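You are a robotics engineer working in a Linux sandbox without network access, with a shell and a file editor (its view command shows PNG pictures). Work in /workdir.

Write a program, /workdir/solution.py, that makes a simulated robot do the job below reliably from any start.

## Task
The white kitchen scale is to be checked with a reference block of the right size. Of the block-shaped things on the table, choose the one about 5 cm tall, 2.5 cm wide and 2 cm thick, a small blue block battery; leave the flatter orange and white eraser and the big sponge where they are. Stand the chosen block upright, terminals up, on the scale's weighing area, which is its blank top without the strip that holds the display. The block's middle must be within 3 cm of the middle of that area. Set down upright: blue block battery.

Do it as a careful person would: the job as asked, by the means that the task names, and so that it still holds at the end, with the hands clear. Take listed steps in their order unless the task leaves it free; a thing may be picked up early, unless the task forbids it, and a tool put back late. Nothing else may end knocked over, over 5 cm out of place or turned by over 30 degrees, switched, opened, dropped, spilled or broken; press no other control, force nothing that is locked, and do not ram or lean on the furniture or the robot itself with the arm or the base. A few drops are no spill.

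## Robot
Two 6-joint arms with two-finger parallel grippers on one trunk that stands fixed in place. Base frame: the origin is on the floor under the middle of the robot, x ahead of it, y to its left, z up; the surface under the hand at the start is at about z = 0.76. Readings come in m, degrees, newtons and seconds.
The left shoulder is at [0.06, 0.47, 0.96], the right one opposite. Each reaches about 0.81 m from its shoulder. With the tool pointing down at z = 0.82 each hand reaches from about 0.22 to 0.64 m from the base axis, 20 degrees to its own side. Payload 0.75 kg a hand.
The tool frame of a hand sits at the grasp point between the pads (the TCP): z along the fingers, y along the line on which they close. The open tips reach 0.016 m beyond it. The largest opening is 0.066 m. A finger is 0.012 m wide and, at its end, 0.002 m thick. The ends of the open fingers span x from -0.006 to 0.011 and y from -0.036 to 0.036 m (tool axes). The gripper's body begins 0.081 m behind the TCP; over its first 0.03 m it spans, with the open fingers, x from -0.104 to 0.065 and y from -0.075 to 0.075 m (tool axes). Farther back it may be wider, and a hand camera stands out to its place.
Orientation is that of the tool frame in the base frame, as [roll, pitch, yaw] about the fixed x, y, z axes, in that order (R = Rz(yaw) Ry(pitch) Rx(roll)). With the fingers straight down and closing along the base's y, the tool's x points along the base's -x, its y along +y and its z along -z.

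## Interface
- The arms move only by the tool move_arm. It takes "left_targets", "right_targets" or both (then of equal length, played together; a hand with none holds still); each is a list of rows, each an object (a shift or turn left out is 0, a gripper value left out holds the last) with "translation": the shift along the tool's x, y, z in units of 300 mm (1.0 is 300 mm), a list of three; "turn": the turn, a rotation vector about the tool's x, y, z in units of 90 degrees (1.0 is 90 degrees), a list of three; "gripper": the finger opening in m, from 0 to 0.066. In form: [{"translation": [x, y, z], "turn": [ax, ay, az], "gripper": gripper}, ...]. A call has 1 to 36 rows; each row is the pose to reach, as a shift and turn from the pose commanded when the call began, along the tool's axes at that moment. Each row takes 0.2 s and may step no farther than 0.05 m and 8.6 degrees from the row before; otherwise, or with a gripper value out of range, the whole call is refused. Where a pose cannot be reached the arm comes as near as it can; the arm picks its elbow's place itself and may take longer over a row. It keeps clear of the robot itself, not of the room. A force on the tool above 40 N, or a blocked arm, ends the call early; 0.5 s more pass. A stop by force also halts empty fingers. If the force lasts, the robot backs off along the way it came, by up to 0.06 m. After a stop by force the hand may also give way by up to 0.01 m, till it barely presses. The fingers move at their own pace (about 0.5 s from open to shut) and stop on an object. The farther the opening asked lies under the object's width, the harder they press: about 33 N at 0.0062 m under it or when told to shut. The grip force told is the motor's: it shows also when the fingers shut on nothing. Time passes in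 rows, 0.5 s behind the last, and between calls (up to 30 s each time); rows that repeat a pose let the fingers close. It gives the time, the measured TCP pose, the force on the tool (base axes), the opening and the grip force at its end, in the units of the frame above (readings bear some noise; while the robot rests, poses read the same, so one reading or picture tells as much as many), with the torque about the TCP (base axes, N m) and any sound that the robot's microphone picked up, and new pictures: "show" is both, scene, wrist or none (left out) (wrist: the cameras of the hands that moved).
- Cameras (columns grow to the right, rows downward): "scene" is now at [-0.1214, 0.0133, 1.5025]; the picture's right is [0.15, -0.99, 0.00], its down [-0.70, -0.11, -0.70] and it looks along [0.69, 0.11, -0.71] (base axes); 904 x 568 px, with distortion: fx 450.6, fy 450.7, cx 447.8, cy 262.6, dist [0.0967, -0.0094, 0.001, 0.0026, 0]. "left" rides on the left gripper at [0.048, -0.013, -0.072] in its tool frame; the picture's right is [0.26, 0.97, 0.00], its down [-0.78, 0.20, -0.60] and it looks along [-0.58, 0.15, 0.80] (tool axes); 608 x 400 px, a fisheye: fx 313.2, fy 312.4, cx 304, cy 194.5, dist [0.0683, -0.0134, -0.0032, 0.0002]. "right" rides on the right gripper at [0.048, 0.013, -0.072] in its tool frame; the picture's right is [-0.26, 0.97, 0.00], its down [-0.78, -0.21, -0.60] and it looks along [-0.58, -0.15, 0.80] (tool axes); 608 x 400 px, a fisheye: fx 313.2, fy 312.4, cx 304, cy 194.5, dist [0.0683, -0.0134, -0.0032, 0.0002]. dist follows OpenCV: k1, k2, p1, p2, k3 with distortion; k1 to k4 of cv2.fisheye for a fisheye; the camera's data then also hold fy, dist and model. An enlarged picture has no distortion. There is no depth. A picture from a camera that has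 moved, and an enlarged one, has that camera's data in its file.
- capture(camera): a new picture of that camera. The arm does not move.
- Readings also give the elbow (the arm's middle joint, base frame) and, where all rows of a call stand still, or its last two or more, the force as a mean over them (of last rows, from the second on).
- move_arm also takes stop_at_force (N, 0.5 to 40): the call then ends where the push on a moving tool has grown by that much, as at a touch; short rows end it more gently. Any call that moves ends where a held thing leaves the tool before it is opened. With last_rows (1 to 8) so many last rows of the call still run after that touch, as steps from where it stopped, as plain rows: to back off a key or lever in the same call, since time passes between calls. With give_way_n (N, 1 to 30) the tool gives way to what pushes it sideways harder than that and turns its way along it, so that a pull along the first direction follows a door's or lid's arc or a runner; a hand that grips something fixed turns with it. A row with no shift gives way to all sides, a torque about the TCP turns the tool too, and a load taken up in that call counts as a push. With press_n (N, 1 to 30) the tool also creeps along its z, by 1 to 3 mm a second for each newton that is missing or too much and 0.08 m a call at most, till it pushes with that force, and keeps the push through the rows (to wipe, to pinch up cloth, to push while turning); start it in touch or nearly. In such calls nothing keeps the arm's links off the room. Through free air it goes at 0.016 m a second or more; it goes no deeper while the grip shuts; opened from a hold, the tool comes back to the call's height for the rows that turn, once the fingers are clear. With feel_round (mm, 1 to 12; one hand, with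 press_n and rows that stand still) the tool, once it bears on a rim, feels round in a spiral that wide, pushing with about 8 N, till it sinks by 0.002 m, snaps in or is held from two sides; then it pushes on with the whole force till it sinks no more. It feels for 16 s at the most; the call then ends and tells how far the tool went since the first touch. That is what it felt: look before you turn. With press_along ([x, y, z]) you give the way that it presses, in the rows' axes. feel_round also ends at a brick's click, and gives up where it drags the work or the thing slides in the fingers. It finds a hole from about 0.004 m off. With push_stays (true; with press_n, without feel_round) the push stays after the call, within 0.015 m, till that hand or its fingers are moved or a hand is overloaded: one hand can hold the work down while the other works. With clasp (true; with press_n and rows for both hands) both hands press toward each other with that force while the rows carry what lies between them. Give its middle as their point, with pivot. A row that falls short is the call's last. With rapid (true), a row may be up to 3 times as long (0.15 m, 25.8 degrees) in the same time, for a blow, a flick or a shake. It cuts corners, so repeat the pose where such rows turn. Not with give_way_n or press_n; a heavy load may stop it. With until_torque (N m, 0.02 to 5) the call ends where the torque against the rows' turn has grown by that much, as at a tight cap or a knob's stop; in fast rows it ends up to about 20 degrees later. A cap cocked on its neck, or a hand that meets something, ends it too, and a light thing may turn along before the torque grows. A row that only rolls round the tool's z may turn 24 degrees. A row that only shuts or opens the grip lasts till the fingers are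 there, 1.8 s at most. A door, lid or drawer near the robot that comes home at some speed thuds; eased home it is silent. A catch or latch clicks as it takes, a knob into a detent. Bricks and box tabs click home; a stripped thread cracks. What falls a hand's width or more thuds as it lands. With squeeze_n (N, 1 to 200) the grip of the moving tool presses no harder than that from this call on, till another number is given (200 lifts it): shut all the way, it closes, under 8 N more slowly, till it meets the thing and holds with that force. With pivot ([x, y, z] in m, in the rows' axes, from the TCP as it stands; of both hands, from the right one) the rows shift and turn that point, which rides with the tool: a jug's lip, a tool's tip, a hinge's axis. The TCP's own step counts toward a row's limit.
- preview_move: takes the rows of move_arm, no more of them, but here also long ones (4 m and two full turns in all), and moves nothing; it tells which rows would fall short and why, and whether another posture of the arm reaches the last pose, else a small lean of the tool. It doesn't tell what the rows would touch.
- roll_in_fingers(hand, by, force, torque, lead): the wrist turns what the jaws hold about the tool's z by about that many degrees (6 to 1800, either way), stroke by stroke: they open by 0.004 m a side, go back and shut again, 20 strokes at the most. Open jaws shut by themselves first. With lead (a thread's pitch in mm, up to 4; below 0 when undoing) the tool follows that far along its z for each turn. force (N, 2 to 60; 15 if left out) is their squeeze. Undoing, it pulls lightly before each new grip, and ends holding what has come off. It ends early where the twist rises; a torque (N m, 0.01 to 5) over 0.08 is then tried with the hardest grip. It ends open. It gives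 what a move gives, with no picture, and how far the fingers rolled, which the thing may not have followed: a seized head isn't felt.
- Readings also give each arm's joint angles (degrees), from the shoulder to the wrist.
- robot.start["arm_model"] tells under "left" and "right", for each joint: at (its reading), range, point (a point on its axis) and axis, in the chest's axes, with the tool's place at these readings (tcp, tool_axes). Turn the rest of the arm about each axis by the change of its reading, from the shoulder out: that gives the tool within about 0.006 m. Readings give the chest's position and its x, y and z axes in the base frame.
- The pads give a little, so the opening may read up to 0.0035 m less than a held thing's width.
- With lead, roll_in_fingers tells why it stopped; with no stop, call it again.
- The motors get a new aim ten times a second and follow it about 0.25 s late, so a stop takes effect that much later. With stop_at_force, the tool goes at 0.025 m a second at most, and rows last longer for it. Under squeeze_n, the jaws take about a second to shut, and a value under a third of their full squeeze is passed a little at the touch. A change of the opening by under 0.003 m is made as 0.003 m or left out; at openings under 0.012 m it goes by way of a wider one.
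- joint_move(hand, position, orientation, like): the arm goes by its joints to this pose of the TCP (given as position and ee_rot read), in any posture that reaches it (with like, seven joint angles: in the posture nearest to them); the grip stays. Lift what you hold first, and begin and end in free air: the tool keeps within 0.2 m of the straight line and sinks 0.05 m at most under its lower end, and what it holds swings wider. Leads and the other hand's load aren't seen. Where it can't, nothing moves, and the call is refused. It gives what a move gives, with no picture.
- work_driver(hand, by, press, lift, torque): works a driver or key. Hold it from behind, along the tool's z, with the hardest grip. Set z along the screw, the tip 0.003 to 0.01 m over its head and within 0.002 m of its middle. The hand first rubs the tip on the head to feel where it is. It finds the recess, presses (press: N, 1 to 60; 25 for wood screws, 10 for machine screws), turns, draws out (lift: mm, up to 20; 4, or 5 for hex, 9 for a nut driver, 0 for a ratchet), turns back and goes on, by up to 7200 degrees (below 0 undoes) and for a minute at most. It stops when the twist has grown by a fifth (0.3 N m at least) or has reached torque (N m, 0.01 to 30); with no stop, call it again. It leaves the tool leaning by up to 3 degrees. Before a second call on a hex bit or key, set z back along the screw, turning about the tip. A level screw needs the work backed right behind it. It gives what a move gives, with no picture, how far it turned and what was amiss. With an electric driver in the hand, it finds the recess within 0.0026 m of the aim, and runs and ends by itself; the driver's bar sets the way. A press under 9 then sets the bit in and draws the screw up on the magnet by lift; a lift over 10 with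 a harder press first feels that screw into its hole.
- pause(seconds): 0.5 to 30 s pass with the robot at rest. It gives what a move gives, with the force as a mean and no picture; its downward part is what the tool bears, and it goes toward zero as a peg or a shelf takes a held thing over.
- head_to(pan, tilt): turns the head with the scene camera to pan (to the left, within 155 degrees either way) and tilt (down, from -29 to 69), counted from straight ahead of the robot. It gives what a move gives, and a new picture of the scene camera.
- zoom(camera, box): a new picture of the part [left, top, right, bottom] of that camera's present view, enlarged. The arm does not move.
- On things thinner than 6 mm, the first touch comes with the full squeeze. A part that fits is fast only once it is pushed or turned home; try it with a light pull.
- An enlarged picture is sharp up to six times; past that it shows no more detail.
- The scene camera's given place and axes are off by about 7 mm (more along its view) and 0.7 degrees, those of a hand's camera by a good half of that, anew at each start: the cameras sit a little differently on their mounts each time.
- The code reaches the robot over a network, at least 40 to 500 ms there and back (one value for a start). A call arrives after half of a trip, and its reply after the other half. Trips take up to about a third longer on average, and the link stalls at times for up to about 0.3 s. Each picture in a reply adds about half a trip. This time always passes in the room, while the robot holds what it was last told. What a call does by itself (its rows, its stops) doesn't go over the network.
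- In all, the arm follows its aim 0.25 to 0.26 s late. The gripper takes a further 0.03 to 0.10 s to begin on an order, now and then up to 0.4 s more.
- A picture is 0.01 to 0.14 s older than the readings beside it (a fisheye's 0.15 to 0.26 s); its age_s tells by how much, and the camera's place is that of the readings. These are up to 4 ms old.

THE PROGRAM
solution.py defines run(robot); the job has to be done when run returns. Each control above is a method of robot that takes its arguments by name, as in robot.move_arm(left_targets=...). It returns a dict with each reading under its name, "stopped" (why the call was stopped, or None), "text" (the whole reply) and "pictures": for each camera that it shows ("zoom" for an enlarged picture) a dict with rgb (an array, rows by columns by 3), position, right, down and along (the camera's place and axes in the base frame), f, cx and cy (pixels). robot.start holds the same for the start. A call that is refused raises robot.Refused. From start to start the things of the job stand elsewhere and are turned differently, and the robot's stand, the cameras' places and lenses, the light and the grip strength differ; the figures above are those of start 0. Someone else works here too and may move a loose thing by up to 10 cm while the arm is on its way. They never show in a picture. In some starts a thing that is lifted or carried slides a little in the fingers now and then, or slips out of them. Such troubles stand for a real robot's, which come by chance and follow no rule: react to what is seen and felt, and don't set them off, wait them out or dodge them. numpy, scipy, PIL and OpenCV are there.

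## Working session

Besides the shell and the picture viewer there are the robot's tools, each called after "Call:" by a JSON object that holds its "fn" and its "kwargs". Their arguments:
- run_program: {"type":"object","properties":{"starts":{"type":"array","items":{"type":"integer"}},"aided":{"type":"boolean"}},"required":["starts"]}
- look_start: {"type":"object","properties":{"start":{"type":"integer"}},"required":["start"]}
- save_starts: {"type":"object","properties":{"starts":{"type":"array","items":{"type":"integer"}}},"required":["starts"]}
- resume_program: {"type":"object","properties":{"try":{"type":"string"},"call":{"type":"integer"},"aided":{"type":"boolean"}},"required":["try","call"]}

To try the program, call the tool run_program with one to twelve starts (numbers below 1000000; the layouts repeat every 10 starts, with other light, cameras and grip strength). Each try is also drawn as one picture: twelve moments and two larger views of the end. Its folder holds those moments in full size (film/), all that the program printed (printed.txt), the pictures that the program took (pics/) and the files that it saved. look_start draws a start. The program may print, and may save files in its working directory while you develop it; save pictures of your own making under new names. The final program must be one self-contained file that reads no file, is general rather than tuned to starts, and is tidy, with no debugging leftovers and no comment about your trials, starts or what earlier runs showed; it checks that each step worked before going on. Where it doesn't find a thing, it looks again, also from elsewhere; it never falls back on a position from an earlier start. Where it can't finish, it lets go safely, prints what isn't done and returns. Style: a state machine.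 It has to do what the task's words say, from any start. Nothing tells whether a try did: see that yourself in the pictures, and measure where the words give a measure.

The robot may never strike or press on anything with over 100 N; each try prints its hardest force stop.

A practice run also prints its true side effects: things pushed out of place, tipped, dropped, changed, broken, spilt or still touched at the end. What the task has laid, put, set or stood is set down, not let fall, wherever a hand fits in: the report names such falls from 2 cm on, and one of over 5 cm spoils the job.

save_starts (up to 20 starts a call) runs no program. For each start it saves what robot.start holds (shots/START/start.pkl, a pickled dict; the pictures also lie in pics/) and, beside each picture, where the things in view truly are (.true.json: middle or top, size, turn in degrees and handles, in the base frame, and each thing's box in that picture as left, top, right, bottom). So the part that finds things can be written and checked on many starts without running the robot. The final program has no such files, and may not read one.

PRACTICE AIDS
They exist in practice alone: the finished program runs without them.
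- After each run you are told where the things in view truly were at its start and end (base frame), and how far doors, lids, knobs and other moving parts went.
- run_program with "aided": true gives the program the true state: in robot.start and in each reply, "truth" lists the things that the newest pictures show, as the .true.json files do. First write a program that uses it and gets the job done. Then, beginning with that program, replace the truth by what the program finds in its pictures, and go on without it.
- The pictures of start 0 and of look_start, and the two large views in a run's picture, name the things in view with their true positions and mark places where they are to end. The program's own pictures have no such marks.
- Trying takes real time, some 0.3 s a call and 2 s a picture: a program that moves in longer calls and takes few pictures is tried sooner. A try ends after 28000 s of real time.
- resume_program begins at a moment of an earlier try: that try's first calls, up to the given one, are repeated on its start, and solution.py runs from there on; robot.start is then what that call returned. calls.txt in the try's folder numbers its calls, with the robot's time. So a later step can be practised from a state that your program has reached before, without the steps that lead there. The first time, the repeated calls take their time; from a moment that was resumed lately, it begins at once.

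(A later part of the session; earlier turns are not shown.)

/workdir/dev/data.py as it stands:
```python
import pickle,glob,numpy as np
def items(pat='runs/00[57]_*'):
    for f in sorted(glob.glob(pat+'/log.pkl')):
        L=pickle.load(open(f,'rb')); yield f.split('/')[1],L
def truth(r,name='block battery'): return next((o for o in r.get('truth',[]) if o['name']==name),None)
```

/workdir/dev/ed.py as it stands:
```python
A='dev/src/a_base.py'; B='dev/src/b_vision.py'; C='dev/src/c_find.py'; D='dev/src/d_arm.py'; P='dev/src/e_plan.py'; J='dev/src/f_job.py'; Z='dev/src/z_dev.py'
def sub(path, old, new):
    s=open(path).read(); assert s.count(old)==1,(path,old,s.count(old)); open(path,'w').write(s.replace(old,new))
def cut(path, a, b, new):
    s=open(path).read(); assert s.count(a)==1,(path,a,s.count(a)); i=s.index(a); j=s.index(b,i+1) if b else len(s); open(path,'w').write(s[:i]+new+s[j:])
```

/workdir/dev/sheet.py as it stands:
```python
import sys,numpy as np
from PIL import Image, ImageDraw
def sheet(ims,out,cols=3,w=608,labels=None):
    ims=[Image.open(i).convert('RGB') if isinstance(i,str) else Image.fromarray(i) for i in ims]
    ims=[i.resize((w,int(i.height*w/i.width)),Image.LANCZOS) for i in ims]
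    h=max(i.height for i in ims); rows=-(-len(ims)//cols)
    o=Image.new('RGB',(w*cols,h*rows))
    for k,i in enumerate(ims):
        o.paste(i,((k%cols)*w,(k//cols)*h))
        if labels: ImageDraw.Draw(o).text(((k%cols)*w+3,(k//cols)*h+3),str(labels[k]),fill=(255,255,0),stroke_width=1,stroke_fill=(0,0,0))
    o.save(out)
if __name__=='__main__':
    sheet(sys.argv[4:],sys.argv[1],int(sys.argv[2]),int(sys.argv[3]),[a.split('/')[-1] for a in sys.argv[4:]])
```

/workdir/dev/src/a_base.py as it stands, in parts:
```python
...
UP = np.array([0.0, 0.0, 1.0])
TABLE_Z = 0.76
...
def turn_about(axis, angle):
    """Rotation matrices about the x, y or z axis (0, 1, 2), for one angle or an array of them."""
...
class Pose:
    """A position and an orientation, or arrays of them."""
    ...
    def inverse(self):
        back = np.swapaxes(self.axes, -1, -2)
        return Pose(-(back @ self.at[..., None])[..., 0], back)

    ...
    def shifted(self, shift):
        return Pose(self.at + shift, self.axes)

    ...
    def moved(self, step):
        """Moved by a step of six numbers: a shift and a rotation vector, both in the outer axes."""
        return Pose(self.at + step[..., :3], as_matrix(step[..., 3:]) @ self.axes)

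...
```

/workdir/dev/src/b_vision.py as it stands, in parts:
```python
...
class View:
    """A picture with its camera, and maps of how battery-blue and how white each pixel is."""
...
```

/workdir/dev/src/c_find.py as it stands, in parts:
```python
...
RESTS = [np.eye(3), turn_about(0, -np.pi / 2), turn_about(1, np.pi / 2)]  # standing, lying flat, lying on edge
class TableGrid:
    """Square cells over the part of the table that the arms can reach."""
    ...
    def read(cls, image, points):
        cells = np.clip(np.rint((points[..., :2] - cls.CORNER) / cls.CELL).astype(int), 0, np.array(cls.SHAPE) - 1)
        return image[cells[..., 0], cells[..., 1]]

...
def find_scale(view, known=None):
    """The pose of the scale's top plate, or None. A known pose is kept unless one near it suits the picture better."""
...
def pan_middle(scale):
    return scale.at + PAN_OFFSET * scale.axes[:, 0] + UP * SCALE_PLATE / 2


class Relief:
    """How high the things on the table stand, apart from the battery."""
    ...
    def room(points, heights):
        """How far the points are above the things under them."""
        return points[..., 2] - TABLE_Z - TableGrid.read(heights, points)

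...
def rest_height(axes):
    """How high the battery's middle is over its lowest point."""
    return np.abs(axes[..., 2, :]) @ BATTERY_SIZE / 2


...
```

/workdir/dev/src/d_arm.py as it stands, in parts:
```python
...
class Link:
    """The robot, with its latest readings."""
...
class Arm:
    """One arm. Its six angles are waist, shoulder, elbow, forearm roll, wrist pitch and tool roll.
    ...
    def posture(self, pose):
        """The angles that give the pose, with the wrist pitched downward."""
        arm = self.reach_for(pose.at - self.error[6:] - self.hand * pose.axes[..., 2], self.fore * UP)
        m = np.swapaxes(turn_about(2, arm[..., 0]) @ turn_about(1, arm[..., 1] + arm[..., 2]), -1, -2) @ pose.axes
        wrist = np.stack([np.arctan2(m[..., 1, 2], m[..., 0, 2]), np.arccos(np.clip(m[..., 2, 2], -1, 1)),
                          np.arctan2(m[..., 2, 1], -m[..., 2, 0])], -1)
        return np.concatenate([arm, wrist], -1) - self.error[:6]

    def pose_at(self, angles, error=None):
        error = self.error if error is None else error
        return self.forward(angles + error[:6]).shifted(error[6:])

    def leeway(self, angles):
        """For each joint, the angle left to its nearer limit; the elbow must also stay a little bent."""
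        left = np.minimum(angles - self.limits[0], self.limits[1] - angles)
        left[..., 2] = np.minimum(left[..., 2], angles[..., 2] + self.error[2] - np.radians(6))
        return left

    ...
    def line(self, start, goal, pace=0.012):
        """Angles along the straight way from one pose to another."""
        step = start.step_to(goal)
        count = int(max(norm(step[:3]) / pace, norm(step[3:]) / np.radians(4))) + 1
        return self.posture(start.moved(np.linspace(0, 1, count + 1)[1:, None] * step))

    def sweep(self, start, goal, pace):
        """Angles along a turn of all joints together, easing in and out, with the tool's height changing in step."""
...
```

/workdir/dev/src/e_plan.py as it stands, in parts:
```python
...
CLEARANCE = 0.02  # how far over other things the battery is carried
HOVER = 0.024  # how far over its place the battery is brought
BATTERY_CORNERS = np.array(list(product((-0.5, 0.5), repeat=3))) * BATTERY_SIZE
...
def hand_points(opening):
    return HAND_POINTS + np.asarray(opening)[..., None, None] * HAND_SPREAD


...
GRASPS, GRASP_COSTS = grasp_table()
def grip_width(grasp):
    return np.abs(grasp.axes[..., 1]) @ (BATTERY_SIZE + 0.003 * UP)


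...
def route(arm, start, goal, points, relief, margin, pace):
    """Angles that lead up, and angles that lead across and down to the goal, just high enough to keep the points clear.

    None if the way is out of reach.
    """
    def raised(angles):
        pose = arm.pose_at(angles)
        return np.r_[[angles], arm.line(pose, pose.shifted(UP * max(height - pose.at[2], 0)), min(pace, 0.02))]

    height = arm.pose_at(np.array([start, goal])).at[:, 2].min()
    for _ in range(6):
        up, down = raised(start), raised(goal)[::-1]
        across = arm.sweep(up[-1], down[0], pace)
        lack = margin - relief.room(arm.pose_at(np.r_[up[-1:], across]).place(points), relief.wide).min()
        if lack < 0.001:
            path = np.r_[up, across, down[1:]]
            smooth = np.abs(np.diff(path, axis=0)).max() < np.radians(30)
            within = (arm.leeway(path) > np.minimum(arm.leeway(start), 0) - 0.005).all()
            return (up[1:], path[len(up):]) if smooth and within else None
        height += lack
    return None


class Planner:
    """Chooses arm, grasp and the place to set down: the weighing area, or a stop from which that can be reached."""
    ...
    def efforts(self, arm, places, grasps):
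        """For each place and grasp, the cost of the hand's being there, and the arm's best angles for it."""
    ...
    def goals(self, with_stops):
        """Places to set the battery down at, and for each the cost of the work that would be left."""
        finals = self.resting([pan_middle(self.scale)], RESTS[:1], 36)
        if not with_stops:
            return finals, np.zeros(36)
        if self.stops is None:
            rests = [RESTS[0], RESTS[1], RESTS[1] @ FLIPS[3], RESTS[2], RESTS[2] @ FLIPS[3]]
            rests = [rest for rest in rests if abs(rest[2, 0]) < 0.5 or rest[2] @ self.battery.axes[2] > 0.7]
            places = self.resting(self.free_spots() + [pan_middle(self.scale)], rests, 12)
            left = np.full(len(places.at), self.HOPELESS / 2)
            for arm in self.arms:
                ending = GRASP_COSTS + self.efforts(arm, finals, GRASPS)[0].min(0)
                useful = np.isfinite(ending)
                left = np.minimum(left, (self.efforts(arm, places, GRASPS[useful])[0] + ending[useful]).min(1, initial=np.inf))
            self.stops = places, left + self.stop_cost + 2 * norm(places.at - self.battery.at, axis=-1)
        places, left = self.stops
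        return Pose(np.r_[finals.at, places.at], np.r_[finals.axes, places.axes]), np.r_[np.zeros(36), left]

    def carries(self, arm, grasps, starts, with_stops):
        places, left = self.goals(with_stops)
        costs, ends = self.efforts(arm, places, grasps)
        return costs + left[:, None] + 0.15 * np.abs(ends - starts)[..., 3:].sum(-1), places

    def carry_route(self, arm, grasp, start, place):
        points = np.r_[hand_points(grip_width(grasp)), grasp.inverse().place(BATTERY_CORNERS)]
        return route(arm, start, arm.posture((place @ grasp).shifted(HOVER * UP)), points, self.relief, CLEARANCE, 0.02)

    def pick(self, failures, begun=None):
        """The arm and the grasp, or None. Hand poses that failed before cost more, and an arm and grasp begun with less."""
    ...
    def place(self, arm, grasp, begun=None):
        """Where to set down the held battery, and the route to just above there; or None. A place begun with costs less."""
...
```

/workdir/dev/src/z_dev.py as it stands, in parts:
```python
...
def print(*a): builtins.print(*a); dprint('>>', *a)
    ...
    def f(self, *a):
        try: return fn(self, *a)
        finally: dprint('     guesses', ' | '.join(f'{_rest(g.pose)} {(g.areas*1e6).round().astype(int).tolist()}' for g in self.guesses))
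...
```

Call:
{"fn": "run_program", "kwargs": {"starts": [6,0,2,3,4,7], "aided": true}}

```text
start 6: the program ran to its end; ended at 111 s after 79 calls; force stops 0; side effects: none; picture: runs/014_start6/film.png
truly, at the start (base frame, m): block battery middle [0.46, 0.092, 0.784], turned 137.0 degrees; kitchen scale pan top [0.438, -0.15, 0.778], turned -90.0 degrees; pencil eraser middle [0.37, 0.13, 0.766], turned -90.0 degrees; kitchen scale tare button middle [0.334, -0.205, 0.779], slid to -0.0 (shut 0.0, open 0.002); kitchen scale middle [0.42, -0.15, 0.769], turned -90.0 degrees; sponge middle [0.43, 0.25, 0.776]; teddy card middle [0.588, 0.161, 0.762], turned -92.0 degrees; light bulb card middle [0.59, -0.265, 0.762], turned -57.0 degrees; banana peel card middle [0.595, -0.125, 0.762], turned -59.0 degrees; battery card middle [0.589, 0.192, 0.762], turned -91.0 degrees; cracked cup card middle [0.625, -0.195, 0.762], turned -89.0 degrees; tomato card middle [0.622, 0.158, 0.762], turned -105.0 degrees; bottle card middle [0.635, -0.335, 0.762], turned -119.0 degrees; apple core card middle [0.6, -0.4, 0.762], turned -82.0 degrees; toothbrush card middle [0.685, -0.255, 0.762], turned -99.0 degrees
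truly, at the end (base frame, m): block battery middle [0.429, -0.153, 0.802], turned 50.0 degrees; kitchen scale pan top [0.438, -0.15, 0.778], turned -90.0 degrees; sponge middle [0.43, 0.25, 0.776]; kitchen scale tare button middle [0.334, -0.205, 0.779], slid to -0.0 (shut 0.0, open 0.002); kitchen scale middle [0.42, -0.15, 0.769], turned -90.0 degrees; apple core card middle [0.6, -0.4, 0.762], turned -82.0 degrees; pencil eraser middle [0.37, 0.13, 0.766], turned -90.0 degrees; light bulb card middle [0.59, -0.265, 0.762], turned -57.0 degrees; bottle card middle [0.635, -0.335, 0.762], turned -119.0 degrees; battery card middle [0.589, 0.192, 0.762], turned -91.0 degrees
truly, parts that move: kitchen scale tare button slides from 0 (shut) to 2 (open) mm: -0 at the start, -0 to -0 on the way, -0 at the end
Done: the battery stands on the scale, 10 mm from the middle of the weighing area.

start 0: the program ran to its end; ended at 111 s after 83 calls; force stops 0; side effects: none; picture: runs/014_start0/film.png
truly, at the start (base frame, m): block battery middle [0.379, 0.098, 0.784], turned -36.0 degrees; kitchen scale pan top [0.438, -0.05, 0.778], turned -90.0 degrees; kitchen scale tare button middle [0.334, -0.105, 0.779], slid to -0.0 (shut 0.0, open 0.002); pencil eraser middle [0.37, 0.23, 0.766], turned -90.0 degrees; kitchen scale middle [0.42, -0.05, 0.769], turned -90.0 degrees; sponge middle [0.43, 0.35, 0.776]; teddy card middle [0.588, 0.261, 0.762], turned -92.0 degrees; battery card middle [0.589, 0.292, 0.762], turned -91.0 degrees; tomato card middle [0.622, 0.258, 0.762], turned -105.0 degrees; light bulb card middle [0.59, -0.165, 0.762], turned -57.0 degrees; banana peel card middle [0.595, -0.025, 0.762], turned -59.0 degrees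; cracked cup card middle [0.625, -0.095, 0.762], turned -89.0 degrees; bottle card middle [0.635, -0.235, 0.762], turned -119.0 degrees; apple core card middle [0.6, -0.3, 0.762], turned -82.0 degrees; cigarette end card middle [0.725, 0.23, 0.762], turned -121.0 degrees; toothbrush card middle [0.685, -0.155, 0.762], turned -99.0 degrees
truly, at the end (base frame, m): block battery middle [0.445, -0.057, 0.802], turned 59.0 degrees; kitchen scale pan top [0.438, -0.05, 0.778], turned -90.0 degrees; sponge middle [0.43, 0.35, 0.776]; pencil eraser middle [0.37, 0.23, 0.766], turned -90.0 degrees; battery card middle [0.589, 0.292, 0.762], turned -91.0 degrees; kitchen scale tare button middle [0.334, -0.105, 0.779], slid to -0.0 (shut 0.0, open 0.002); apple core card middle [0.6, -0.3, 0.762], turned -82.0 degrees; teddy card middle [0.588, 0.261, 0.762], turned -92.0 degrees; tomato card middle [0.622, 0.258, 0.762], turned -105.0 degrees; fish bone card middle [0.671, -0.427, 0.763], turned -83.0 degrees; plaster card middle [0.671, -0.476, 0.763], turned -89.0 degrees
truly, parts that move: kitchen scale tare button slides from 0 (shut) to 2 (open) mm: -0 at the start, -0 to -0 on the way, -0 at the end
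Done: the battery stands on the scale, 10 mm from the middle of the weighing area.

start 2: the program ran to its end; ended at 877 s after 601 calls; force stops 0; side effects: block battery tipped; picture: runs/014_start2/film.png
truly, at the start (base frame, m): block battery middle [0.507, 0.115, 0.784], turned -164.0 degrees; kitchen scale pan top [0.438, -0.15, 0.778], turned -90.0 degrees; kitchen scale tare button middle [0.334, -0.205, 0.779], slid to -0.0 (shut 0.0, open 0.002); kitchen scale middle [0.42, -0.15, 0.769], turned -90.0 degrees; pencil eraser middle [0.37, 0.13, 0.766], turned -90.0 degrees; banana peel card middle [0.595, -0.125, 0.762], turned -59.0 degrees; sponge middle [0.43, 0.25, 0.776]; light bulb card middle [0.59, -0.265, 0.762], turned -57.0 degrees; cracked cup card middle [0.625, -0.195, 0.762], turned -89.0 degrees; bottle card middle [0.635, -0.335, 0.762], turned -119.0 degrees; teddy card middle [0.588, 0.161, 0.762], turned -92.0 degrees; toothbrush card middle [0.685, -0.255, 0.762], turned -99.0 degrees
truly, at the end (base frame, m): block battery middle [0.479, 0.136, 0.773], turned 61.0 degrees; kitchen scale pan top [0.438, -0.15, 0.778], turned -90.0 degrees; sponge middle [0.43, 0.25, 0.776]; kitchen scale tare button middle [0.334, -0.205, 0.779], slid to -0.0 (shut 0.0, open 0.002); kitchen scale middle [0.42, -0.15, 0.769], turned -90.0 degrees; apple core card middle [0.6, -0.4, 0.762], turned -82.0 degrees; pencil eraser middle [0.37, 0.13, 0.766], turned -90.0 degrees; light bulb card middle [0.59, -0.265, 0.762], turned -57.0 degrees; bottle card middle [0.635, -0.335, 0.762], turned -119.0 degrees; battery card middle [0.589, 0.192, 0.762], turned -91.0 degrees
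truly, parts that move: kitchen scale tare button slides from 0 (shut) to 2 (open) mm: -0 at the start, -0 to -0 on the way, -0 at the end
Setback in approach: the hand camera does not see the battery where it was
Not done: the battery has not been stood on the scale's weighing area; approach: the hand camera does not see the battery where it was

start 3: the program ran to its end; ended at 770 s after 582 calls; force stops 0; side effects: block battery tipped; picture: runs/014_start3/film.png
truly, at the start (base frame, m): block battery middle [0.37, 0.125, 0.784], turned 49.0 degrees; kitchen scale pan top [0.438, -0.05, 0.778], turned -90.0 degrees; kitchen scale tare button middle [0.334, -0.105, 0.779], slid to -0.0 (shut 0.0, open 0.002); kitchen scale middle [0.42, -0.05, 0.769], turned -90.0 degrees; pencil eraser middle [0.37, 0.23, 0.766], turned -90.0 degrees; sponge middle [0.43, 0.35, 0.776]; banana peel card middle [0.595, -0.025, 0.762], turned -59.0 degrees; light bulb card middle [0.59, -0.165, 0.762], turned -57.0 degrees; cracked cup card middle [0.625, -0.095, 0.762], turned -89.0 degrees; teddy card middle [0.588, 0.261, 0.762], turned -92.0 degrees; battery card middle [0.589, 0.292, 0.762], turned -91.0 degrees; bottle card middle [0.635, -0.235, 0.762], turned -119.0 degrees; apple core card middle [0.6, -0.3, 0.762], turned -82.0 degrees; tomato card middle [0.622, 0.258, 0.762], turned -105.0 degrees; toothbrush card middle [0.685, -0.155, 0.762], turned -99.0 degrees
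truly, at the end (base frame, m): block battery middle [0.371, 0.111, 0.769], turned 121.0 degrees; kitchen scale pan top [0.438, -0.05, 0.778], turned -90.0 degrees; sponge middle [0.43, 0.35, 0.776]; pencil eraser middle [0.37, 0.23, 0.766], turned -90.0 degrees; kitchen scale tare button middle [0.334, -0.105, 0.779], slid to -0.0 (shut 0.0, open 0.002); battery card middle [0.589, 0.292, 0.762], turned -91.0 degrees; apple core card middle [0.6, -0.3, 0.762], turned -82.0 degrees; teddy card middle [0.588, 0.261, 0.762], turned -92.0 degrees; tomato card middle [0.622, 0.258, 0.762], turned -105.0 degrees; fish bone card middle [0.671, -0.427, 0.763], turned -83.0 degrees; plaster card middle [0.671, -0.476, 0.763], turned -89.0 degrees
truly, parts that move: kitchen scale tare button slides from 0 (shut) to 2 (open) mm: -0 at the start, -0 to -0 on the way, -0 at the end
Not done: the battery has not been stood on the scale's weighing area; it took too many steps

start 4: the program ran to its end; ended at 105 s after 71 calls; force stops 0; side effects: none; picture: runs/014_start4/film.png
truly, at the start (base frame, m): block battery middle [0.365, 0.121, 0.784], turned -11.0 degrees; kitchen scale pan top [0.488, -0.05, 0.778], turned -90.0 degrees; pencil eraser middle [0.42, 0.23, 0.766], turned -90.0 degrees; kitchen scale tare button middle [0.384, -0.105, 0.779], slid to -0.0 (shut 0.0, open 0.002); sponge middle [0.48, 0.35, 0.776]; kitchen scale middle [0.47, -0.05, 0.769], turned -90.0 degrees; teddy card middle [0.638, 0.261, 0.762], turned -92.0 degrees; battery card middle [0.639, 0.292, 0.762], turned -91.0 degrees; tomato card middle [0.672, 0.258, 0.762], turned -105.0 degrees; light bulb card middle [0.64, -0.165, 0.762], turned -57.0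 degrees; banana peel card middle [0.645, -0.025, 0.762], turned -59.0 degrees; cracked cup card middle [0.675, -0.095, 0.762], turned -89.0 degrees
truly, at the end (base frame, m): block battery middle [0.488, -0.048, 0.802], turned -51.0 degrees; kitchen scale pan top [0.488, -0.05, 0.778], turned -90.0 degrees; sponge middle [0.48, 0.35, 0.776]; pencil eraser middle [0.42, 0.23, 0.766], turned -90.0 degrees; kitchen scale tare button middle [0.384, -0.105, 0.779], slid to -0.0 (shut 0.0, open 0.002); battery card middle [0.639, 0.292, 0.762], turned -91.0 degrees; apple core card middle [0.65, -0.3, 0.762], turned -82.0 degrees; teddy card middle [0.638, 0.261, 0.762], turned -92.0 degrees
truly, parts that move: kitchen scale tare button slides from 0 (shut) to 2 (open) mm: -0 at the start, -0 to -0 on the way, -0 at the end
Done: the battery stands on the scale, 2 mm from the middle of the weighing area.

start 7: the program ran to its end; ended at 293 s after 150 calls; force stops 0; side effects: none; picture: runs/014_start7/film.png
truly, at the start (base frame, m): block battery middle [0.506, 0.204, 0.784], turned -19.0 degrees; kitchen scale pan top [0.438, -0.1, 0.778], turned -90.0 degrees; sponge middle [0.43, 0.3, 0.776]; kitchen scale tare button middle [0.334, -0.155, 0.779], slid to -0.0 (shut 0.0, open 0.002); pencil eraser middle [0.37, 0.18, 0.766], turned -90.0 degrees; kitchen scale middle [0.42, -0.1, 0.769], turned -90.0 degrees; battery card middle [0.589, 0.242, 0.762], turned -91.0 degrees; teddy card middle [0.588, 0.211, 0.762], turned -92.0 degrees; tomato card middle [0.622, 0.208, 0.762], turned -105.0 degrees; banana peel card middle [0.595, -0.075, 0.762], turned -59.0 degrees; cigarette end card middle [0.725, 0.18, 0.762], turned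 -121.0 degrees; light bulb card middle [0.59, -0.215, 0.762], turned -57.0 degrees; cracked cup card middle [0.625, -0.145, 0.762], turned -89.0 degrees; green recycling bin middle [0.775, 0.247, 0.785], turned -139.0 degrees; bottle card middle [0.635, -0.285, 0.762], turned -119.0 degrees; red hazardous waste bin middle [0.823, 0.279, 0.785], turned -152.0 degrees
truly, at the end (base frame, m): block battery middle [0.433, -0.098, 0.802], turned 51.0 degrees; kitchen scale pan top [0.438, -0.1, 0.778], turned -90.0 degrees; sponge middle [0.43, 0.3, 0.776]; pencil eraser middle [0.37, 0.18, 0.766], turned -90.0 degrees; kitchen scale tare button middle [0.334, -0.155, 0.779], slid to -0.0 (shut 0.0, open 0.002); apple core card middle [0.6, -0.35, 0.762], turned -82.0 degrees; battery card middle [0.589, 0.242, 0.762], turned -91.0 degrees; kitchen scale middle [0.42, -0.1, 0.769], turned -90.0 degrees; teddy card middle [0.588, 0.211, 0.762], turned -92.0 degrees; light bulb card middle [0.59, -0.215, 0.762], turned -57.0 degrees; bottle card middle [0.635, -0.285, 0.762], turned -119.0 degrees; fish bone card middle [0.671, -0.477, 0.763], turned -83.0 degrees
truly, parts that move: kitchen scale tare button slides from 0 (shut) to 2 (open) mm: -0 at the start, -0 to -0 on the way, -0 at the end
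Setback in approach: the battery seems to have been moved
Setback in line_up: the hand camera does not see the battery where it was
Done: the battery stands on the scale, 5 mm from the middle of the weighing area.
```

```bash
cd /workdir && for s in 2 3; do echo == $s; sed -n '/STAGED/,$p' runs/014_start$s/out.txt | grep -E "STAGED|guesses|^\[(judge|grip)|goal|tilt|>>" | cut -c1-170 | head -32; done
```

```text
== 2
STAGED [480, 24, 805] x-158 z[0.46, 0.29, 0.84]
     guesses edge [570, 567, 543, 602] | up! [587, 575, 543, 622]
[judge] t=50.1 cpu=0.0 left q=[-11, -6, 103, 0, 83, 0] gap=0.0659 bat=[495, 17, 773] x64 z[0.99, -0.11, -0.0] T[0.5, 0.014, 0.773] y85.0 t90
   tilt 22 cam-low w 17 at [ 9.2  0.  -0.8] err [-1.3  0.2  0.2  3.6  0.3  3.1] [-0.   1.2 -0.2]
     guesses edge [1127, 1131, 1114, 1150] | up [1231, 1310, 1306, 1242]
   tilt 22 cam-low w 17 at [ 9.2  0.  -0.8] err [-1.3  0.2  0.2  3.6  0.3  3.1] [-0.   1.2 -0.2]
>> Setback in approach: the hand camera does not see the battery where it was
     guesses edge [536, 549, 509, 585] | up! [564, 598, 536, 654] | flat [896, 697, 854, 702]
[judge] t=74.9 cpu=0.0 left q=[-11, -6, 103, 0, 83, 0] gap=0.0659 bat=[498, 79, 773] x88 z[0.99, -0.12, 0.0] T[0.503, 0.076, 0.773] y-62.0 t90
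   tilt 8 mount-low w 17 at [9.9 0.  1.7] err [-1.3  0.2  0.2  3.6  0.3  3.1] [-0.   1.2 -0.2]
     guesses edge [1134, 1117, 1091, 1171] | up! [1486, 1410, 1372, 1546] | flat [1588, 1126, 1555, 1141]
   tilt 8 mount-low w 17 at [9.9 0.  1.7] err [-1.1 -0.2  0.2  4.  -0.1  3.4] [-0.3  1.9  0.2]
[grip] t=101.6 cpu=1.2 left q=[-42, 68, 40, 1, 66, 138] gap=0.0163 bat=[498, 79, 773] x88 z[0.99, -0.12, 0.0] T[0.503, 0.074, 0.773] y-169.0 t90
   goal [498, 168, 773] x177 z[0.5, 0.87, 0.0]
   goal [498, 168, 773] x177 z[0.5, 0.87, 0.0]
     guesses edge [518, 562, 543, 456]
[judge] t=132.3 cpu=0.0 left q=[-10, -6, 103, 0, 83, 1] gap=0.0659 bat=[495, 172, 773] x31 z[0.51, 0.86, -0.0] T[0.499, 0.172, 0.773] y60.0 t90
   tilt 0 mount-low w 17 at [10.  0.  3.] err [-1.1 -0.2  0.2  4.  -0.1  3.4] [-0.3  1.9  0.2]
     guesses edge [794, 839, 829, 721]
   tilt 0 mount-low w 17 at [10.  0.  3.] err [-1.3 -0.2  0.1  3.2 -0.1  3.7] [ 0.5  0.9 -0. ]
[grip] t=156.3 cpu=1.0 left q=[-32, 58, 59, -4, 63, -98] gap=0.0163 bat=[495, 172, 773] x31 z[0.51, 0.86, -0.0] T[0.497, 0.173, 0.773] y2.0 t90
   goal [478, 138, 773] x177 z[0.5, 0.87, 0.0]
   goal [478, 138, 773] x177 z[0.5, 0.87, 0.0]
     guesses edge [416, 480, 438, 368] | flat [641, 458, 618, 474]
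[judge] t=183.2 cpu=0.0 left q=[-11, -6, 103, 0, 83, 1] gap=0.0659 bat=[479, 137, 773] x-5 z[0.49, 0.87, -0.0] T[0.483, 0.137, 0.773] y61.0 t90
   tilt 0 mount-low w 17 at [10.  0.  3.] err [-1.3 -0.2  0.1  3.2 -0.1  3.7] [ 0.5  0.9 -0. ]
     guesses edge [656, 715, 681, 597] | flat [1147, 728, 1098, 737]
   tilt 0 mount-low w 17 at [10.  0.  3.] err [-1.3 -0.   0.2  3.1 -0.1  3.9] [ 0.9  0.8 -0.2]
[grip] t=209.3 cpu=1.2 left q=[-37, 59, 57, -3, 64, -104] gap=0.0163 bat=[479, 137, 773] x-5 z[0.49, 0.87, -0.0] T[0.479, 0.138, 0.773] y139.0 t90
   goal [478, 138, 773] x177 z[0.5, 0.87, 0.0]
   goal [478, 138, 773] x177 z[0.5, 0.87, 0.0]
     guesses edge [418, 475, 435, 365]
== 3
STAGED [377, 116, 805] x43 z[0.55, -0.28, 0.78]
     guesses flat [337, 136, 345, 135]
[judge] t=43.4 cpu=0.0 right q=[11, -6, 103, 0, 83, -1] gap=0.0659 bat=[367, 111, 768] x-136 z[-0.69, 0.72, 0.0] T[0.365, 0.107, 0.769] y45.0 t90
   tilt 0 mount-low w 26 at [ 0. 10.  3.] err [0. 0. 0. 0. 0. 0.] [0. 0. 0.]
   tilt 0 mount-low w 26 at [ 0. 10.  3.] err [-0.5  0.1 -0.1  2.  -0.8  3.2] [ 0.8 -1.6 -0.1]
     guesses flat [743, 260, 732, 249]
   tilt 0 mount-low w 26 at [ 0. 10.  3.] err [-0.5  0.2 -0.1  2.2 -1.1  3.3] [ 1.3 -0.8 -0.3]
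[grip] t=68.7 cpu=1.1 left q=[-49, 48, 80, -3, 53, -7] gap=0.0255 bat=[367, 111, 768] x-136 z[-0.69, 0.72, 0.0] T[0.364, 0.106, 0.769] y45.0 t90
   goal [366, 110, 768] x-60 z[-0.87, -0.5, 0.0]
   goal [366, 110, 768] x-60 z[-0.87, -0.5, 0.0]
     guesses flat [304, 93, 286, 114]
[judge] t=96.7 cpu=0.0 left q=[-11, -6, 103, 0, 84, 1] gap=0.0659 bat=[367, 114, 768] x119 z[0.87, 0.49, -0.0] T[0.366, 0.112, 0.769] y120.0 t90
   tilt 0 mount-low w 26 at [ 0. 10.  3.] err [-0.5  0.2 -0.1  2.2 -1.1  3.3] [ 1.3 -0.8 -0.3]
     guesses flat [718, 215, 684, 231]
   tilt 0 mount-low w 26 at [ 0. 10.  3.] err [-0.5  0.2  0.   2.4 -0.9  3.4] [ 1.  -0.4 -0.2]
[grip] t=121.0 cpu=1.4 left q=[-48, 49, 78, -2, 54, -82] gap=0.0255 bat=[367, 114, 768] x119 z[0.87, 0.49, -0.0] T[0.366, 0.112, 0.769] y120.0 t90
   goal None
     guesses flat [301, 90, 281, 110]
[judge] t=140.5 cpu=0.0 left q=[-11, -6, 103, 0, 84, 1] gap=0.0659 bat=[369, 112, 768] x120 z[0.87, 0.5, -0.0] T[0.367, 0.111, 0.769] y121.0 t90
   tilt 0 mount-low w 26 at [ 0. 10.  3.] err [-0.5  0.2  0.   2.4 -0.9  3.4] [ 1.  -0.4 -0.2]
     guesses flat [705, 204, 667, 221]
   tilt 0 mount-low w 26 at [ 0. 10.  3.] err [-0.4  0.2  0.   2.5 -0.7  3.5] [ 1.  -0.3 -0.1]
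[grip] t=163.8 cpu=1.1 left q=[-49, 49, 77, -2, 54, -82] gap=0.0255 bat=[369, 112, 768] x120 z[0.87, 0.5, -0.0] T[0.368, 0.109, 0.769] y121.0 t90
   goal [368, 112, 768] x120 z[0.87, 0.5, 0.0]
   goal [368, 112, 768] x120 z[0.87, 0.5, 0.0]
     guesses flat [301, 91, 286, 111] | up! [428, 424, 383, 473]
[judge] t=188.4 cpu=0.0 left q=[-11, -6, 103, 0, 84, 0] gap=0.0659 bat=[368, 112, 768] x120 z[0.87, 0.5, -0.0] T[0.367, 0.11, 0.769] y121.0 t90
   tilt 0 mount-low w 26 at [ 0. 10.  3.] err [-0.4  0.2  0.   2.5 -0.7  3.5] [ 1.  -0.3 -0.1]
     guesses flat [706, 208, 673, 223] | up! [748, 615, 582, 785]
   tilt 0 mount-low w 26 at [ 0. 10.  3.] err [-0.4  0.2  0.   2.5 -0.7  3.5] [ 1.  -0.3 -0. ]
[grip] t=211.7 cpu=1.1 left q=[-48, 49, 78, -2, 54, -82] gap=0.0255 bat=[368, 112, 768] x120 z[0.87, 0.5, -0.0] T[0.367, 0.111, 0.769] y121.0 t90
   goal None
```

```bash
cd /workdir && cat dev/t8.py; cat > dev/t19.py <<'EOF'
exec(open('/workdir/dev/lib.py').read())
class Fake:
    def __init__(s,start): s.start=start
def setup(d):
    L=pickle.load(open(d+'/log.pkl','rb'))
    link=Link(Fake(L[0][3])); arms=[Arm(link,'left'),Arm(link,'right')]
    vb=View(next(r for m,t,kw,r in L if m=='zoom')['pictures']['zoom']); scale=find_scale(vb)
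    return arms,Relief(vb,scale),scale
def lying(x,y,zdir,rest,floor=0):
    R=RESTS[rest]; z=R[:,2]; yaw=np.arctan2(zdir[1],zdir[0])-np.arctan2(z[1],z[0])
    return Pose(np.array([x,y,TABLE_Z+floor+rest_height(R)]),turn_about(2,yaw)@R)
if __name__=='__main__':
  for d,b in (('runs/014_start2',lying(.479,.137,(.49,.87),2)),('runs/014_start3',lying(.368,.112,(.87,.5),1))):
    arms,rel,scale=setup(d); P=Planner(arms,rel,scale,b,1.0)
    for arm in arms:
        (here,),(starts,)=P.efforts(arm,b[None],GRASPS); able=np.flatnonzero(np.isfinite(here)); G=GRASPS[able]
        costs,places=P.carries(arm,G,starts[able],False); tot=here[able]+GRASP_COSTS[able]+costs.min(0)
        for k in np.argsort(tot)[:4]:
            if not np.isfinite(tot[k]): continue
            pl=places[costs[:,k].argmin()]
            print(d,arm.side,round(tot[k],2),'here',round(here[able][k],2),np.degrees(starts[able][k]),np.degrees(arm.posture(pl@G[k])),P.carry_route(arm,G[k],starts[able][k],pl) is not None)
    places,left=P.goals(True)
    for k in 36+np.argsort(left[36:])[:4]: print('  stop',places.at[k]*1e3,places.axes[k][:,2].round(2).tolist(),round(left[k],2))
EOF
python3 dev/t19.py
```

```text
exec(open('/workdir/dev/lib.py').read())
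class Rb: pass
def desc(arm,tool,q):
    z=tool.axes[:,2]; return f"{arm.side} tilt {np.degrees(np.arccos(-z[2])):.0f} {'cam' if tool.axes[2,0]<0 else 'mount'}-low q {np.degrees(q).round()} z {tool.at[2]:.3f}"
for name,L in items('runs/007_start*'):
  rb=Rb(); rb.start=L[0][3]; lk=Link(rb); arms=[Arm(lk,'left'),Arm(lk,'right')]
  r=[r for m,t,kw,r in L if t=='survey'][0]; v=View(r['pictures']['scene']); sc=find_scale(v); rel=Relief(v,sc)
  z=View([r for m,t,kw,r in L if t=='bat'][0]['pictures']['zoom']); bat=fit_battery(z,blue_spots(z,1)[0],rel)
  cases=[bat]
  if name[4:] in sys.argv[1:]: cases+=[Pose(np.r_[bat.at[:2],TABLE_Z+.0085],turn_about(2,np.radians(a-90))@RESTS[1]) for a in range(0,360,30)]+[Pose(bat.at,bat.axes@FLIPS[1])]
  for b in cases:
    t0=time.time(); pl=Planner(arms,rel,sc,b); o=pl.pick([])
    head=f"{name[4:]} dir {np.degrees(np.arctan2(b.axes[1,2],b.axes[0,2])):.0f} up {b.axes[2,2]:.0f} {time.time()-t0:.1f}s"
    if o is None: print(head,'NONE'); continue
    arm,g=o; q=arm.posture(b@g)
    lk.readings=dict(lk.readings); lk.readings[arm.side+'_joint angles']=np.insert(np.degrees(q*arm.sign+arm.zero),2,0)
    goal,legs=pl.place(arm,g); path=np.concatenate(legs); P=arm.pose_at(path)
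    print(head,desc(arm,b@g,q),f'w {grip_width(g)*1e3:.0f} op {widest_opening(b@g,grip_width(g),rel)*1e3:.0f} ->',goal.at.round(2).tolist(),f'up {goal.axes[2,2]:.0f}',desc(arm,goal@g,path[-1])[5:],f'top {P.at[:,2].max():.3f} n {len(path)}')
runs/014_start2 left 1.5 here 0.19 [-22.2  68.1  55.8 -47.8  71.2 119.6] [-63.2  75.4  31.1  29.4  34.5 138.2] False
runs/014_start2 left 1.63 here 0.19 [-21.5  68.3  55.5 -47.5  71.8 119.9] [-63.2  74.7  31.2  29.   35.1 138.8] False
runs/014_start2 left 1.66 here 0.19 [-21.9  67.8  55.8 -47.6  71.6 119.6] [-63.3  74.2  32.9  30.   34.  137.5] False
runs/014_start2 left 1.71 here 0.43 [-22.2  68.1  55.8 -47.8  71.2 -60.4] [-55.6  73.4  35.1 -21.2  29.1  29. ] False
  stop [388.   34.  782.6] [0.0, 0.0, 1.0] 1.34
  stop [388.   34.  782.6] [0.0, 0.0, 1.0] 1.34
  stop [478.   46.  782.6] [0.0, 0.0, 1.0] 1.35
  stop [478.   46.  782.6] [0.0, 0.0, 1.0] 1.35
runs/014_start3 left 1.83 here 0.27 [-32.5  66.7  59.3 -39.3  81.4 133.5] [-66.3  69.4  42.7  49.7  58.1  89.8] False
runs/014_start3 left 1.83 here 0.27 [-32.5  66.7  59.3 -39.3  81.4 -46.5] [-66.3  69.4  42.7  49.7  58.1 -90.2] False
runs/014_start3 left 1.96 here 0.27 [-31.8  67.3  58.  -38.9  82.2 -46.5] [-66.3  68.7  42.7  49.4  58.5 -89.6] False
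runs/014_start3 left 1.96 here 0.27 [-31.8  67.3  58.  -38.9  82.2 133.5] [-66.3  68.7  42.7  49.4  58.5  90.4] False
  stop [368.  112.  782.6] [0.0, 0.0, 1.0] 1.14
  stop [368.  112.  782.6] [0.0, 0.0, 1.0] 1.14
  stop [368.  112.  782.6] [0.0, 0.0, 1.0] 1.15
  stop [368.  112.  782.6] [0.0, 0.0, 1.0] 1.15
```

```bash
cd /workdir && cat > dev/t20.py <<'EOF'
import os; __name__='x'
exec(open('/workdir/dev/t19.py').read())
for d,b in (('runs/014_start2',lying(.479,.137,(.49,.87),2)),('runs/014_start3',lying(.368,.112,(.87,.5),1))):
    arms,relief,scale=setup(d); P=Planner(arms,relief,scale,b,1.0); arm=arms[0]
    (here,),(starts,)=P.efforts(arm,b[None],GRASPS); able=np.flatnonzero(np.isfinite(here)); G=GRASPS[able]
    costs,places=P.carries(arm,G,starts[able],False); tot=here[able]+GRASP_COSTS[able]+costs.min(0)
    k=np.argmin(tot); pl=places[costs[:,k].argmin()]; grasp=G[k]; start=starts[able][k]
    points = np.r_[hand_points(grip_width(grasp)), grasp.inverse().place(BATTERY_CORNERS)]
    goal=arm.posture((pl @ grasp).shifted(HOVER * UP)); pace=.02; margin=CLEARANCE
    def raised(angles):
        pose = arm.pose_at(angles)
        return np.r_[[angles], arm.line(pose, pose.shifted(UP * max(height - pose.at[2], 0)), min(pace, 0.02))]
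    height = arm.pose_at(np.array([start, goal])).at[:, 2].min()
    for _ in range(6):
        up, down = raised(start), raised(goal)[::-1]
        across = arm.sweep(up[-1], down[0], pace)
        lack = margin - relief.room(arm.pose_at(np.r_[up[-1:], across]).place(points), relief.wide).min()
        print(round(height,3),round(lack,4), np.degrees(arm.leeway(np.r_[up,across,down]).min(0)))
        if lack<.001: break
        height+=lack
    print(np.degrees(across[::2]))
EOF
python3 dev/t20.py
```

```text
0.765 0.035 [111.8   8.1  25.  127.2  54.8  34.8]
0.8 0.0089 [111.8   8.1  25.  127.2  52.6  34.8]
0.809 0.0069 [111.8   8.1  25.  127.2  51.9  34.8]
0.816 0.0054 [111.8   8.1  25.  127.2  51.4  34.8]
0.821 0.0042 [111.8   8.1  25.  127.2  51.   34.8]
0.826 0.0033 [111.8   8.1  25.  127.2  50.7  34.8]
[[-23.2  60.7  56.6 -44.7  74.3 115.7]
 [-26.1  59.7  55.7 -39.4  71.6 117.5]
 [-31.2  58.7  53.8 -30.1  66.8 120.6]
 [-38.6  59.1  50.1 -16.8  59.8 125.1]
 [-46.8  62.   44.8  -1.8  52.1 130.2]
 [-54.2  66.3  39.   11.5  45.1 134.7]
 [-59.3  70.   34.6  20.8  40.3 137.8]
 [-62.2  72.3  31.9  26.   37.6 139.6]]
0.763 0.035 [108.7  14.2  36.6 126.4  44.6  41.5]
0.798 0.0127 [108.7  14.2  36.6 126.4  42.1  41.5]
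0.811 0.0089 [108.7  14.2  36.6 126.4  41.   41.5]
0.82 0.0063 [108.7  14.2  36.6 126.4  40.3  41.5]
0.826 0.0044 [108.7  14.2  36.6 126.4  39.7  41.5]
0.831 0.0031 [108.7  14.2  36.6 126.4  39.4  41.5]
[[-33.2  58.3  60.3 -37.1  86.1 128.4]
 [-35.   57.1  60.1 -32.4  84.6 126.4]
 [-38.   55.4  59.7 -24.6  82.2 123.1]
 [-42.5  54.1  58.5 -13.1  78.7 118.2]
 [-48.   54.3  56.3   1.1  74.3 112.2]
 [-53.7  56.6  52.9  15.9  69.8 105.9]
 [-58.8  60.1  49.1  29.   65.8 100.3]
 [-62.5  63.3  46.   38.7  62.8  96.2]
 [-64.9  65.6  43.9  44.8  60.9  93.6]
 [-66.3  67.   42.6  48.6  59.7  92. ]]
```

```bash
cd /workdir && cat > /tmp/e5.py <<'EOF'
exec(open('dev/ed.py').read())
sub(P,"    for _ in range(6):\n        up, down","    for _ in range(20):\n        up, down")
sub(P,"        height += lack\n","        height += max(lack, 0.004)\n")
sub(P,'''            left = np.full(len(places.at), self.HOPELESS / 2)
''','''            places = places[(norm(places.at - self.battery.at, axis=-1) > 0.03)
                            | (places.axes[..., 2] @ self.battery.axes[:, 2] < 0.9)]
            left = np.full(len(places.at), self.HOPELESS / 2)
''')
EOF
python3 /tmp/e5.py; cat > dev/t21.py <<'EOF'
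__name__='x'
exec(open('/workdir/dev/t19.py').read())
rng=np.random.default_rng(int(sys.argv[1])); N=int(sys.argv[2])
def rest(p): return ['edge','flat','up'][np.abs(p.axes[2]).argmax()]+('!' if p.axes[2,2]<-.7 else '')
def d(p): return f"{rest(p)} {np.round(p.at[:2]*1e3).astype(int).tolist()} dir {np.degrees(np.arctan2(p.axes[1,2],p.axes[0,2])):.0f}"
hist={}
for run in sys.argv[3:]:
  arms,rel,scale=setup('runs/'+run); lk=arms[0].link; r0=lk.readings
  n=0
  while n<N:
    x,y=rng.uniform(.33,.56),rng.uniform(scale.at[1]-.1,.26); a=rng.uniform(0,2*np.pi)
    b=lying(x,y,(np.cos(a),np.sin(a)),rng.choice([1,1,1,2]))
    hs=TableGrid.read(rel.heights,b.place(BATTERY_CORNERS))
    if np.ptp(hs)>0.003 or abs(hs.max()-.012)<.001 or hs.max()>.03: continue
    b=b.shifted(UP*hs.max()); n+=1; seq=[d(b)]; worst=0
    for step in range(6):
        lk.readings=r0
        P=Planner(arms,rel,scale,b,1.0+step); o=P.pick([])
        if o is None: seq.append('NONE'); break
        arm,g=o; q=arm.posture(b@g); lk.readings=dict(r0); lk.readings[arm.side+'_joint angles']=np.insert(np.degrees(q*arm.sign+arm.zero),2,0)
        here=P.efforts(arm,b[None],g[None])[0][0,0]; worst=max(worst,here)
        o=P.place(arm,g)
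        if o is None: seq.append('NOPLACE'); break
        worst=max(worst,P.efforts(arm,o[0][None],g[None])[0][0,0])
        b=o[0].moved(np.r_[rng.normal(size=2)*.004,0,0,0,rng.normal()*.05]); 
        if rest(b)=='up' and norm(b.at-pan_middle(scale)-UP*.0226)<.02: seq.append(f'{arm.side[0]}:OK'); break
        seq.append(f'{arm.side[0]}:'+d(b))
    key=len(seq)-1 if seq[-1].endswith('OK') else 'fail'; hist[key]=hist.get(key,0)+1
    if key=='fail' or key>2 or worst>2.5: print(run,f'worst {worst:.1f}',' -> '.join(seq),flush=True)
print(hist)
EOF
(python3 dev/t21.py 1 25 014_start2 014_start4 > /tmp/o1 & python3 dev/t21.py 2 25 014_start3 014_start7 > /tmp/o2; wait); cat /tmp/o1 /tmp/o2 | cut -c1-220
```

```text
014_start2 worst 3.8 flat [523, -49] dir -9 -> r:flat [440, -147] dir -62 -> r:OK
{2: 20, 1: 30}
014_start3 worst 3.9 edge [473, 58] dir -23 -> l:flat [434, -45] dir -90 -> r:OK
{1: 34, 2: 16}
```

```bash
cd /workdir && V=g python3 dev/sum.py 014 7 | cut -c1-200; grep -B6 "Setback in line_up" runs/014_start7/out.txt | cut -c1-190; python3 - <<'EOF'
import pickle
for s in (2,7):
    F=pickle.load(open(f'/workdir/runs/014_start{s}/fits.pkl','rb')); print(sorted({f[2] for f in F if f[0]=='approach'})[:8])
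EOF
```

```text
== 014_start7
   guesses up [183, 280, 269, 91] | flat [456, 347, 432, 347]
  judge 5.4 [514, 209, 783] x-23 z[0.0, 0.0, 1.0] T[0.506, 0.204, 0.784] y-19.0 t0
   guesses up [314, 406, 486, 55] | flat [1137, 867, 1011, 856]
  grip left [-17, 61, 61, -41, 70, -68] tilt 38 mount-low w 26 at [0. 0. 3.] 0.0254 [0.507, 0.204, 0.784] y-18.0 t0
   STAGED [464, 2, 811] x-39 z[-0.57, -0.28, 0.77]
   guesses flat [273, 39, 243, 69] | flat [262, 93, 303, 41] | edge [125, 257, 91, 289] | edge [162, 288, 131, 322]
  judge 61.8 [480, -23, 768] x-16 z[-0.28, -0.96, 0.0] T[0.46, -0.025, 0.787] y-18.0 t90
   guesses flat [596, 66, 545, 148] | flat [576, 179, 635, 77] | edge [423, 464, 391, 525] | edge [560, 619, 511, 681]
   >> Setback in approach: the battery seems to have been moved
   guesses flat [273, 38, 243, 69] | flat [262, 93, 303, 42] | edge [108, 269, 89, 292] | edge [165, 290, 133, 317]
  judge 107.7 [480, -23, 768] x-16 z[-0.28, -0.96, 0.0] T[0.46, -0.025, 0.787] y-18.0 t90
   guesses flat [536, 7, 391, 218] | flat [402, 251, 576, 0] | edge [496, 567, 447, 680] | edge [599, 641, 542, 751]
   >> Setback in line_up: the hand camera does not see the battery where it was
   guesses flat [277, 42, 248, 73] | flat [266, 95, 305, 45] | edge [128, 260, 93, 292] | edge [167, 291, 135, 322]
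  judge 142.0 [480, -23, 768] x-16 z[-0.27, -0.96, 0.0] T[0.46, -0.025, 0.787] y-18.0 t90
   guesses flat [583, 34, 518, 141] | flat [543, 168, 622, 37] | edge [550, 647, 488, 715] | edge [677, 761, 607, 833]
  grip right [47, 71, 33, 3, 70, -25] tilt 7 cam-low w 26 at [ 0.  13.9  4.8] 0.0254 [0.465, -0.026, 0.787] y-19.0 t90
   [42, 53, 59, 9, 66, -82] touch want 798 got 786 12 steps Fz [4, 5, 5, 10, 2] T[0.434, -0.104, 0.788] y30.0 t91
  judge 218.0 [435, -103, 786] x28 z[0.47, -0.88, 0.0] T[0.435, -0.104, 0.787] y30.0 t90
  grip right [30, 58, 66, 44, 63, -111] tilt 37 cam-low w 26 at [ 0.  11.1 11.5] 0.0254 [0.435, -0.104, 0.787] y30.0 t90
   [63, 63, 55, -51, 82, -59] touch want 811 got 800 13 steps Fz [4, 5, 8, 10, 3] T[0.433, -0.098, 0.802] y51.0 t1
   >> Done: the battery stands on the scale, 5 mm from the middle of the weighing area.
  judge 289.3 [435, -99, 801] x50 z[0.01, -0.0, 1.0] T[0.433, -0.098, 0.802] y51.0 t0
   surv judg plan cali plan appr line grip surv judg plan cali plan appr reco with surv judg plan appr line reco with surv judg plan appr line grip carr carr set_ with surv judg plan appr line grip ca
     guesses flat [536, 7, 391, 218] | flat [402, 251, 576, 0] | edge [496, 567, 447, 680] | edge [599, 641, 542, 751]
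[approach] t=123.9 cpu=2.5 right q=[36, 48, 78, 45, 31, -72] gap=0.066 bat=[480, -23, 768] x-16 z[-0.28, -0.96, 0.0] T[0.46, -0.025, 0.787] y-18.0 t90
   tilt 37 cam-low w 26 at [ 0.  11.1 11.5] err [-0.2 -0.1  0.2  0.5 -0.4 -0.6] [-4.6 -1.7 -0. ]
     move n=2 z=818.0 e=[ 1.1 -0.   0.4] dq=[-0.1  0.2 -0.4 -0.4  0.3  0.3]
     fit bat d=[ 0.8 -0.2  0.1] [-0.  -0.   0.1] seen 1.00 m 0.04 -> [480, -22, 769] x-16 z[-0.28, -0.96, 0.0] T[0.46, -0.025, 0.787] y-18.0 t90
[line_up] t=129.2 cpu=0.6 right q=[38, 51, 75, 44, 30, -70] gap=0.066 bat=[480, -23, 768] x-16 z[-0.28, -0.96, 0.0] T[0.46, -0.025, 0.787] y-18.0 t90
>> Setback in line_up: the hand camera does not see the battery where it was
[10, 28, 37, 69, 100, 131, 164, 199]
[10, 32, 40, 50, 85]
```

```bash
cd /workdir && python3 dev/t18.py 014_start2:10 014_start2:37 2>&1 | tail -3
```

```text
(no output)
```

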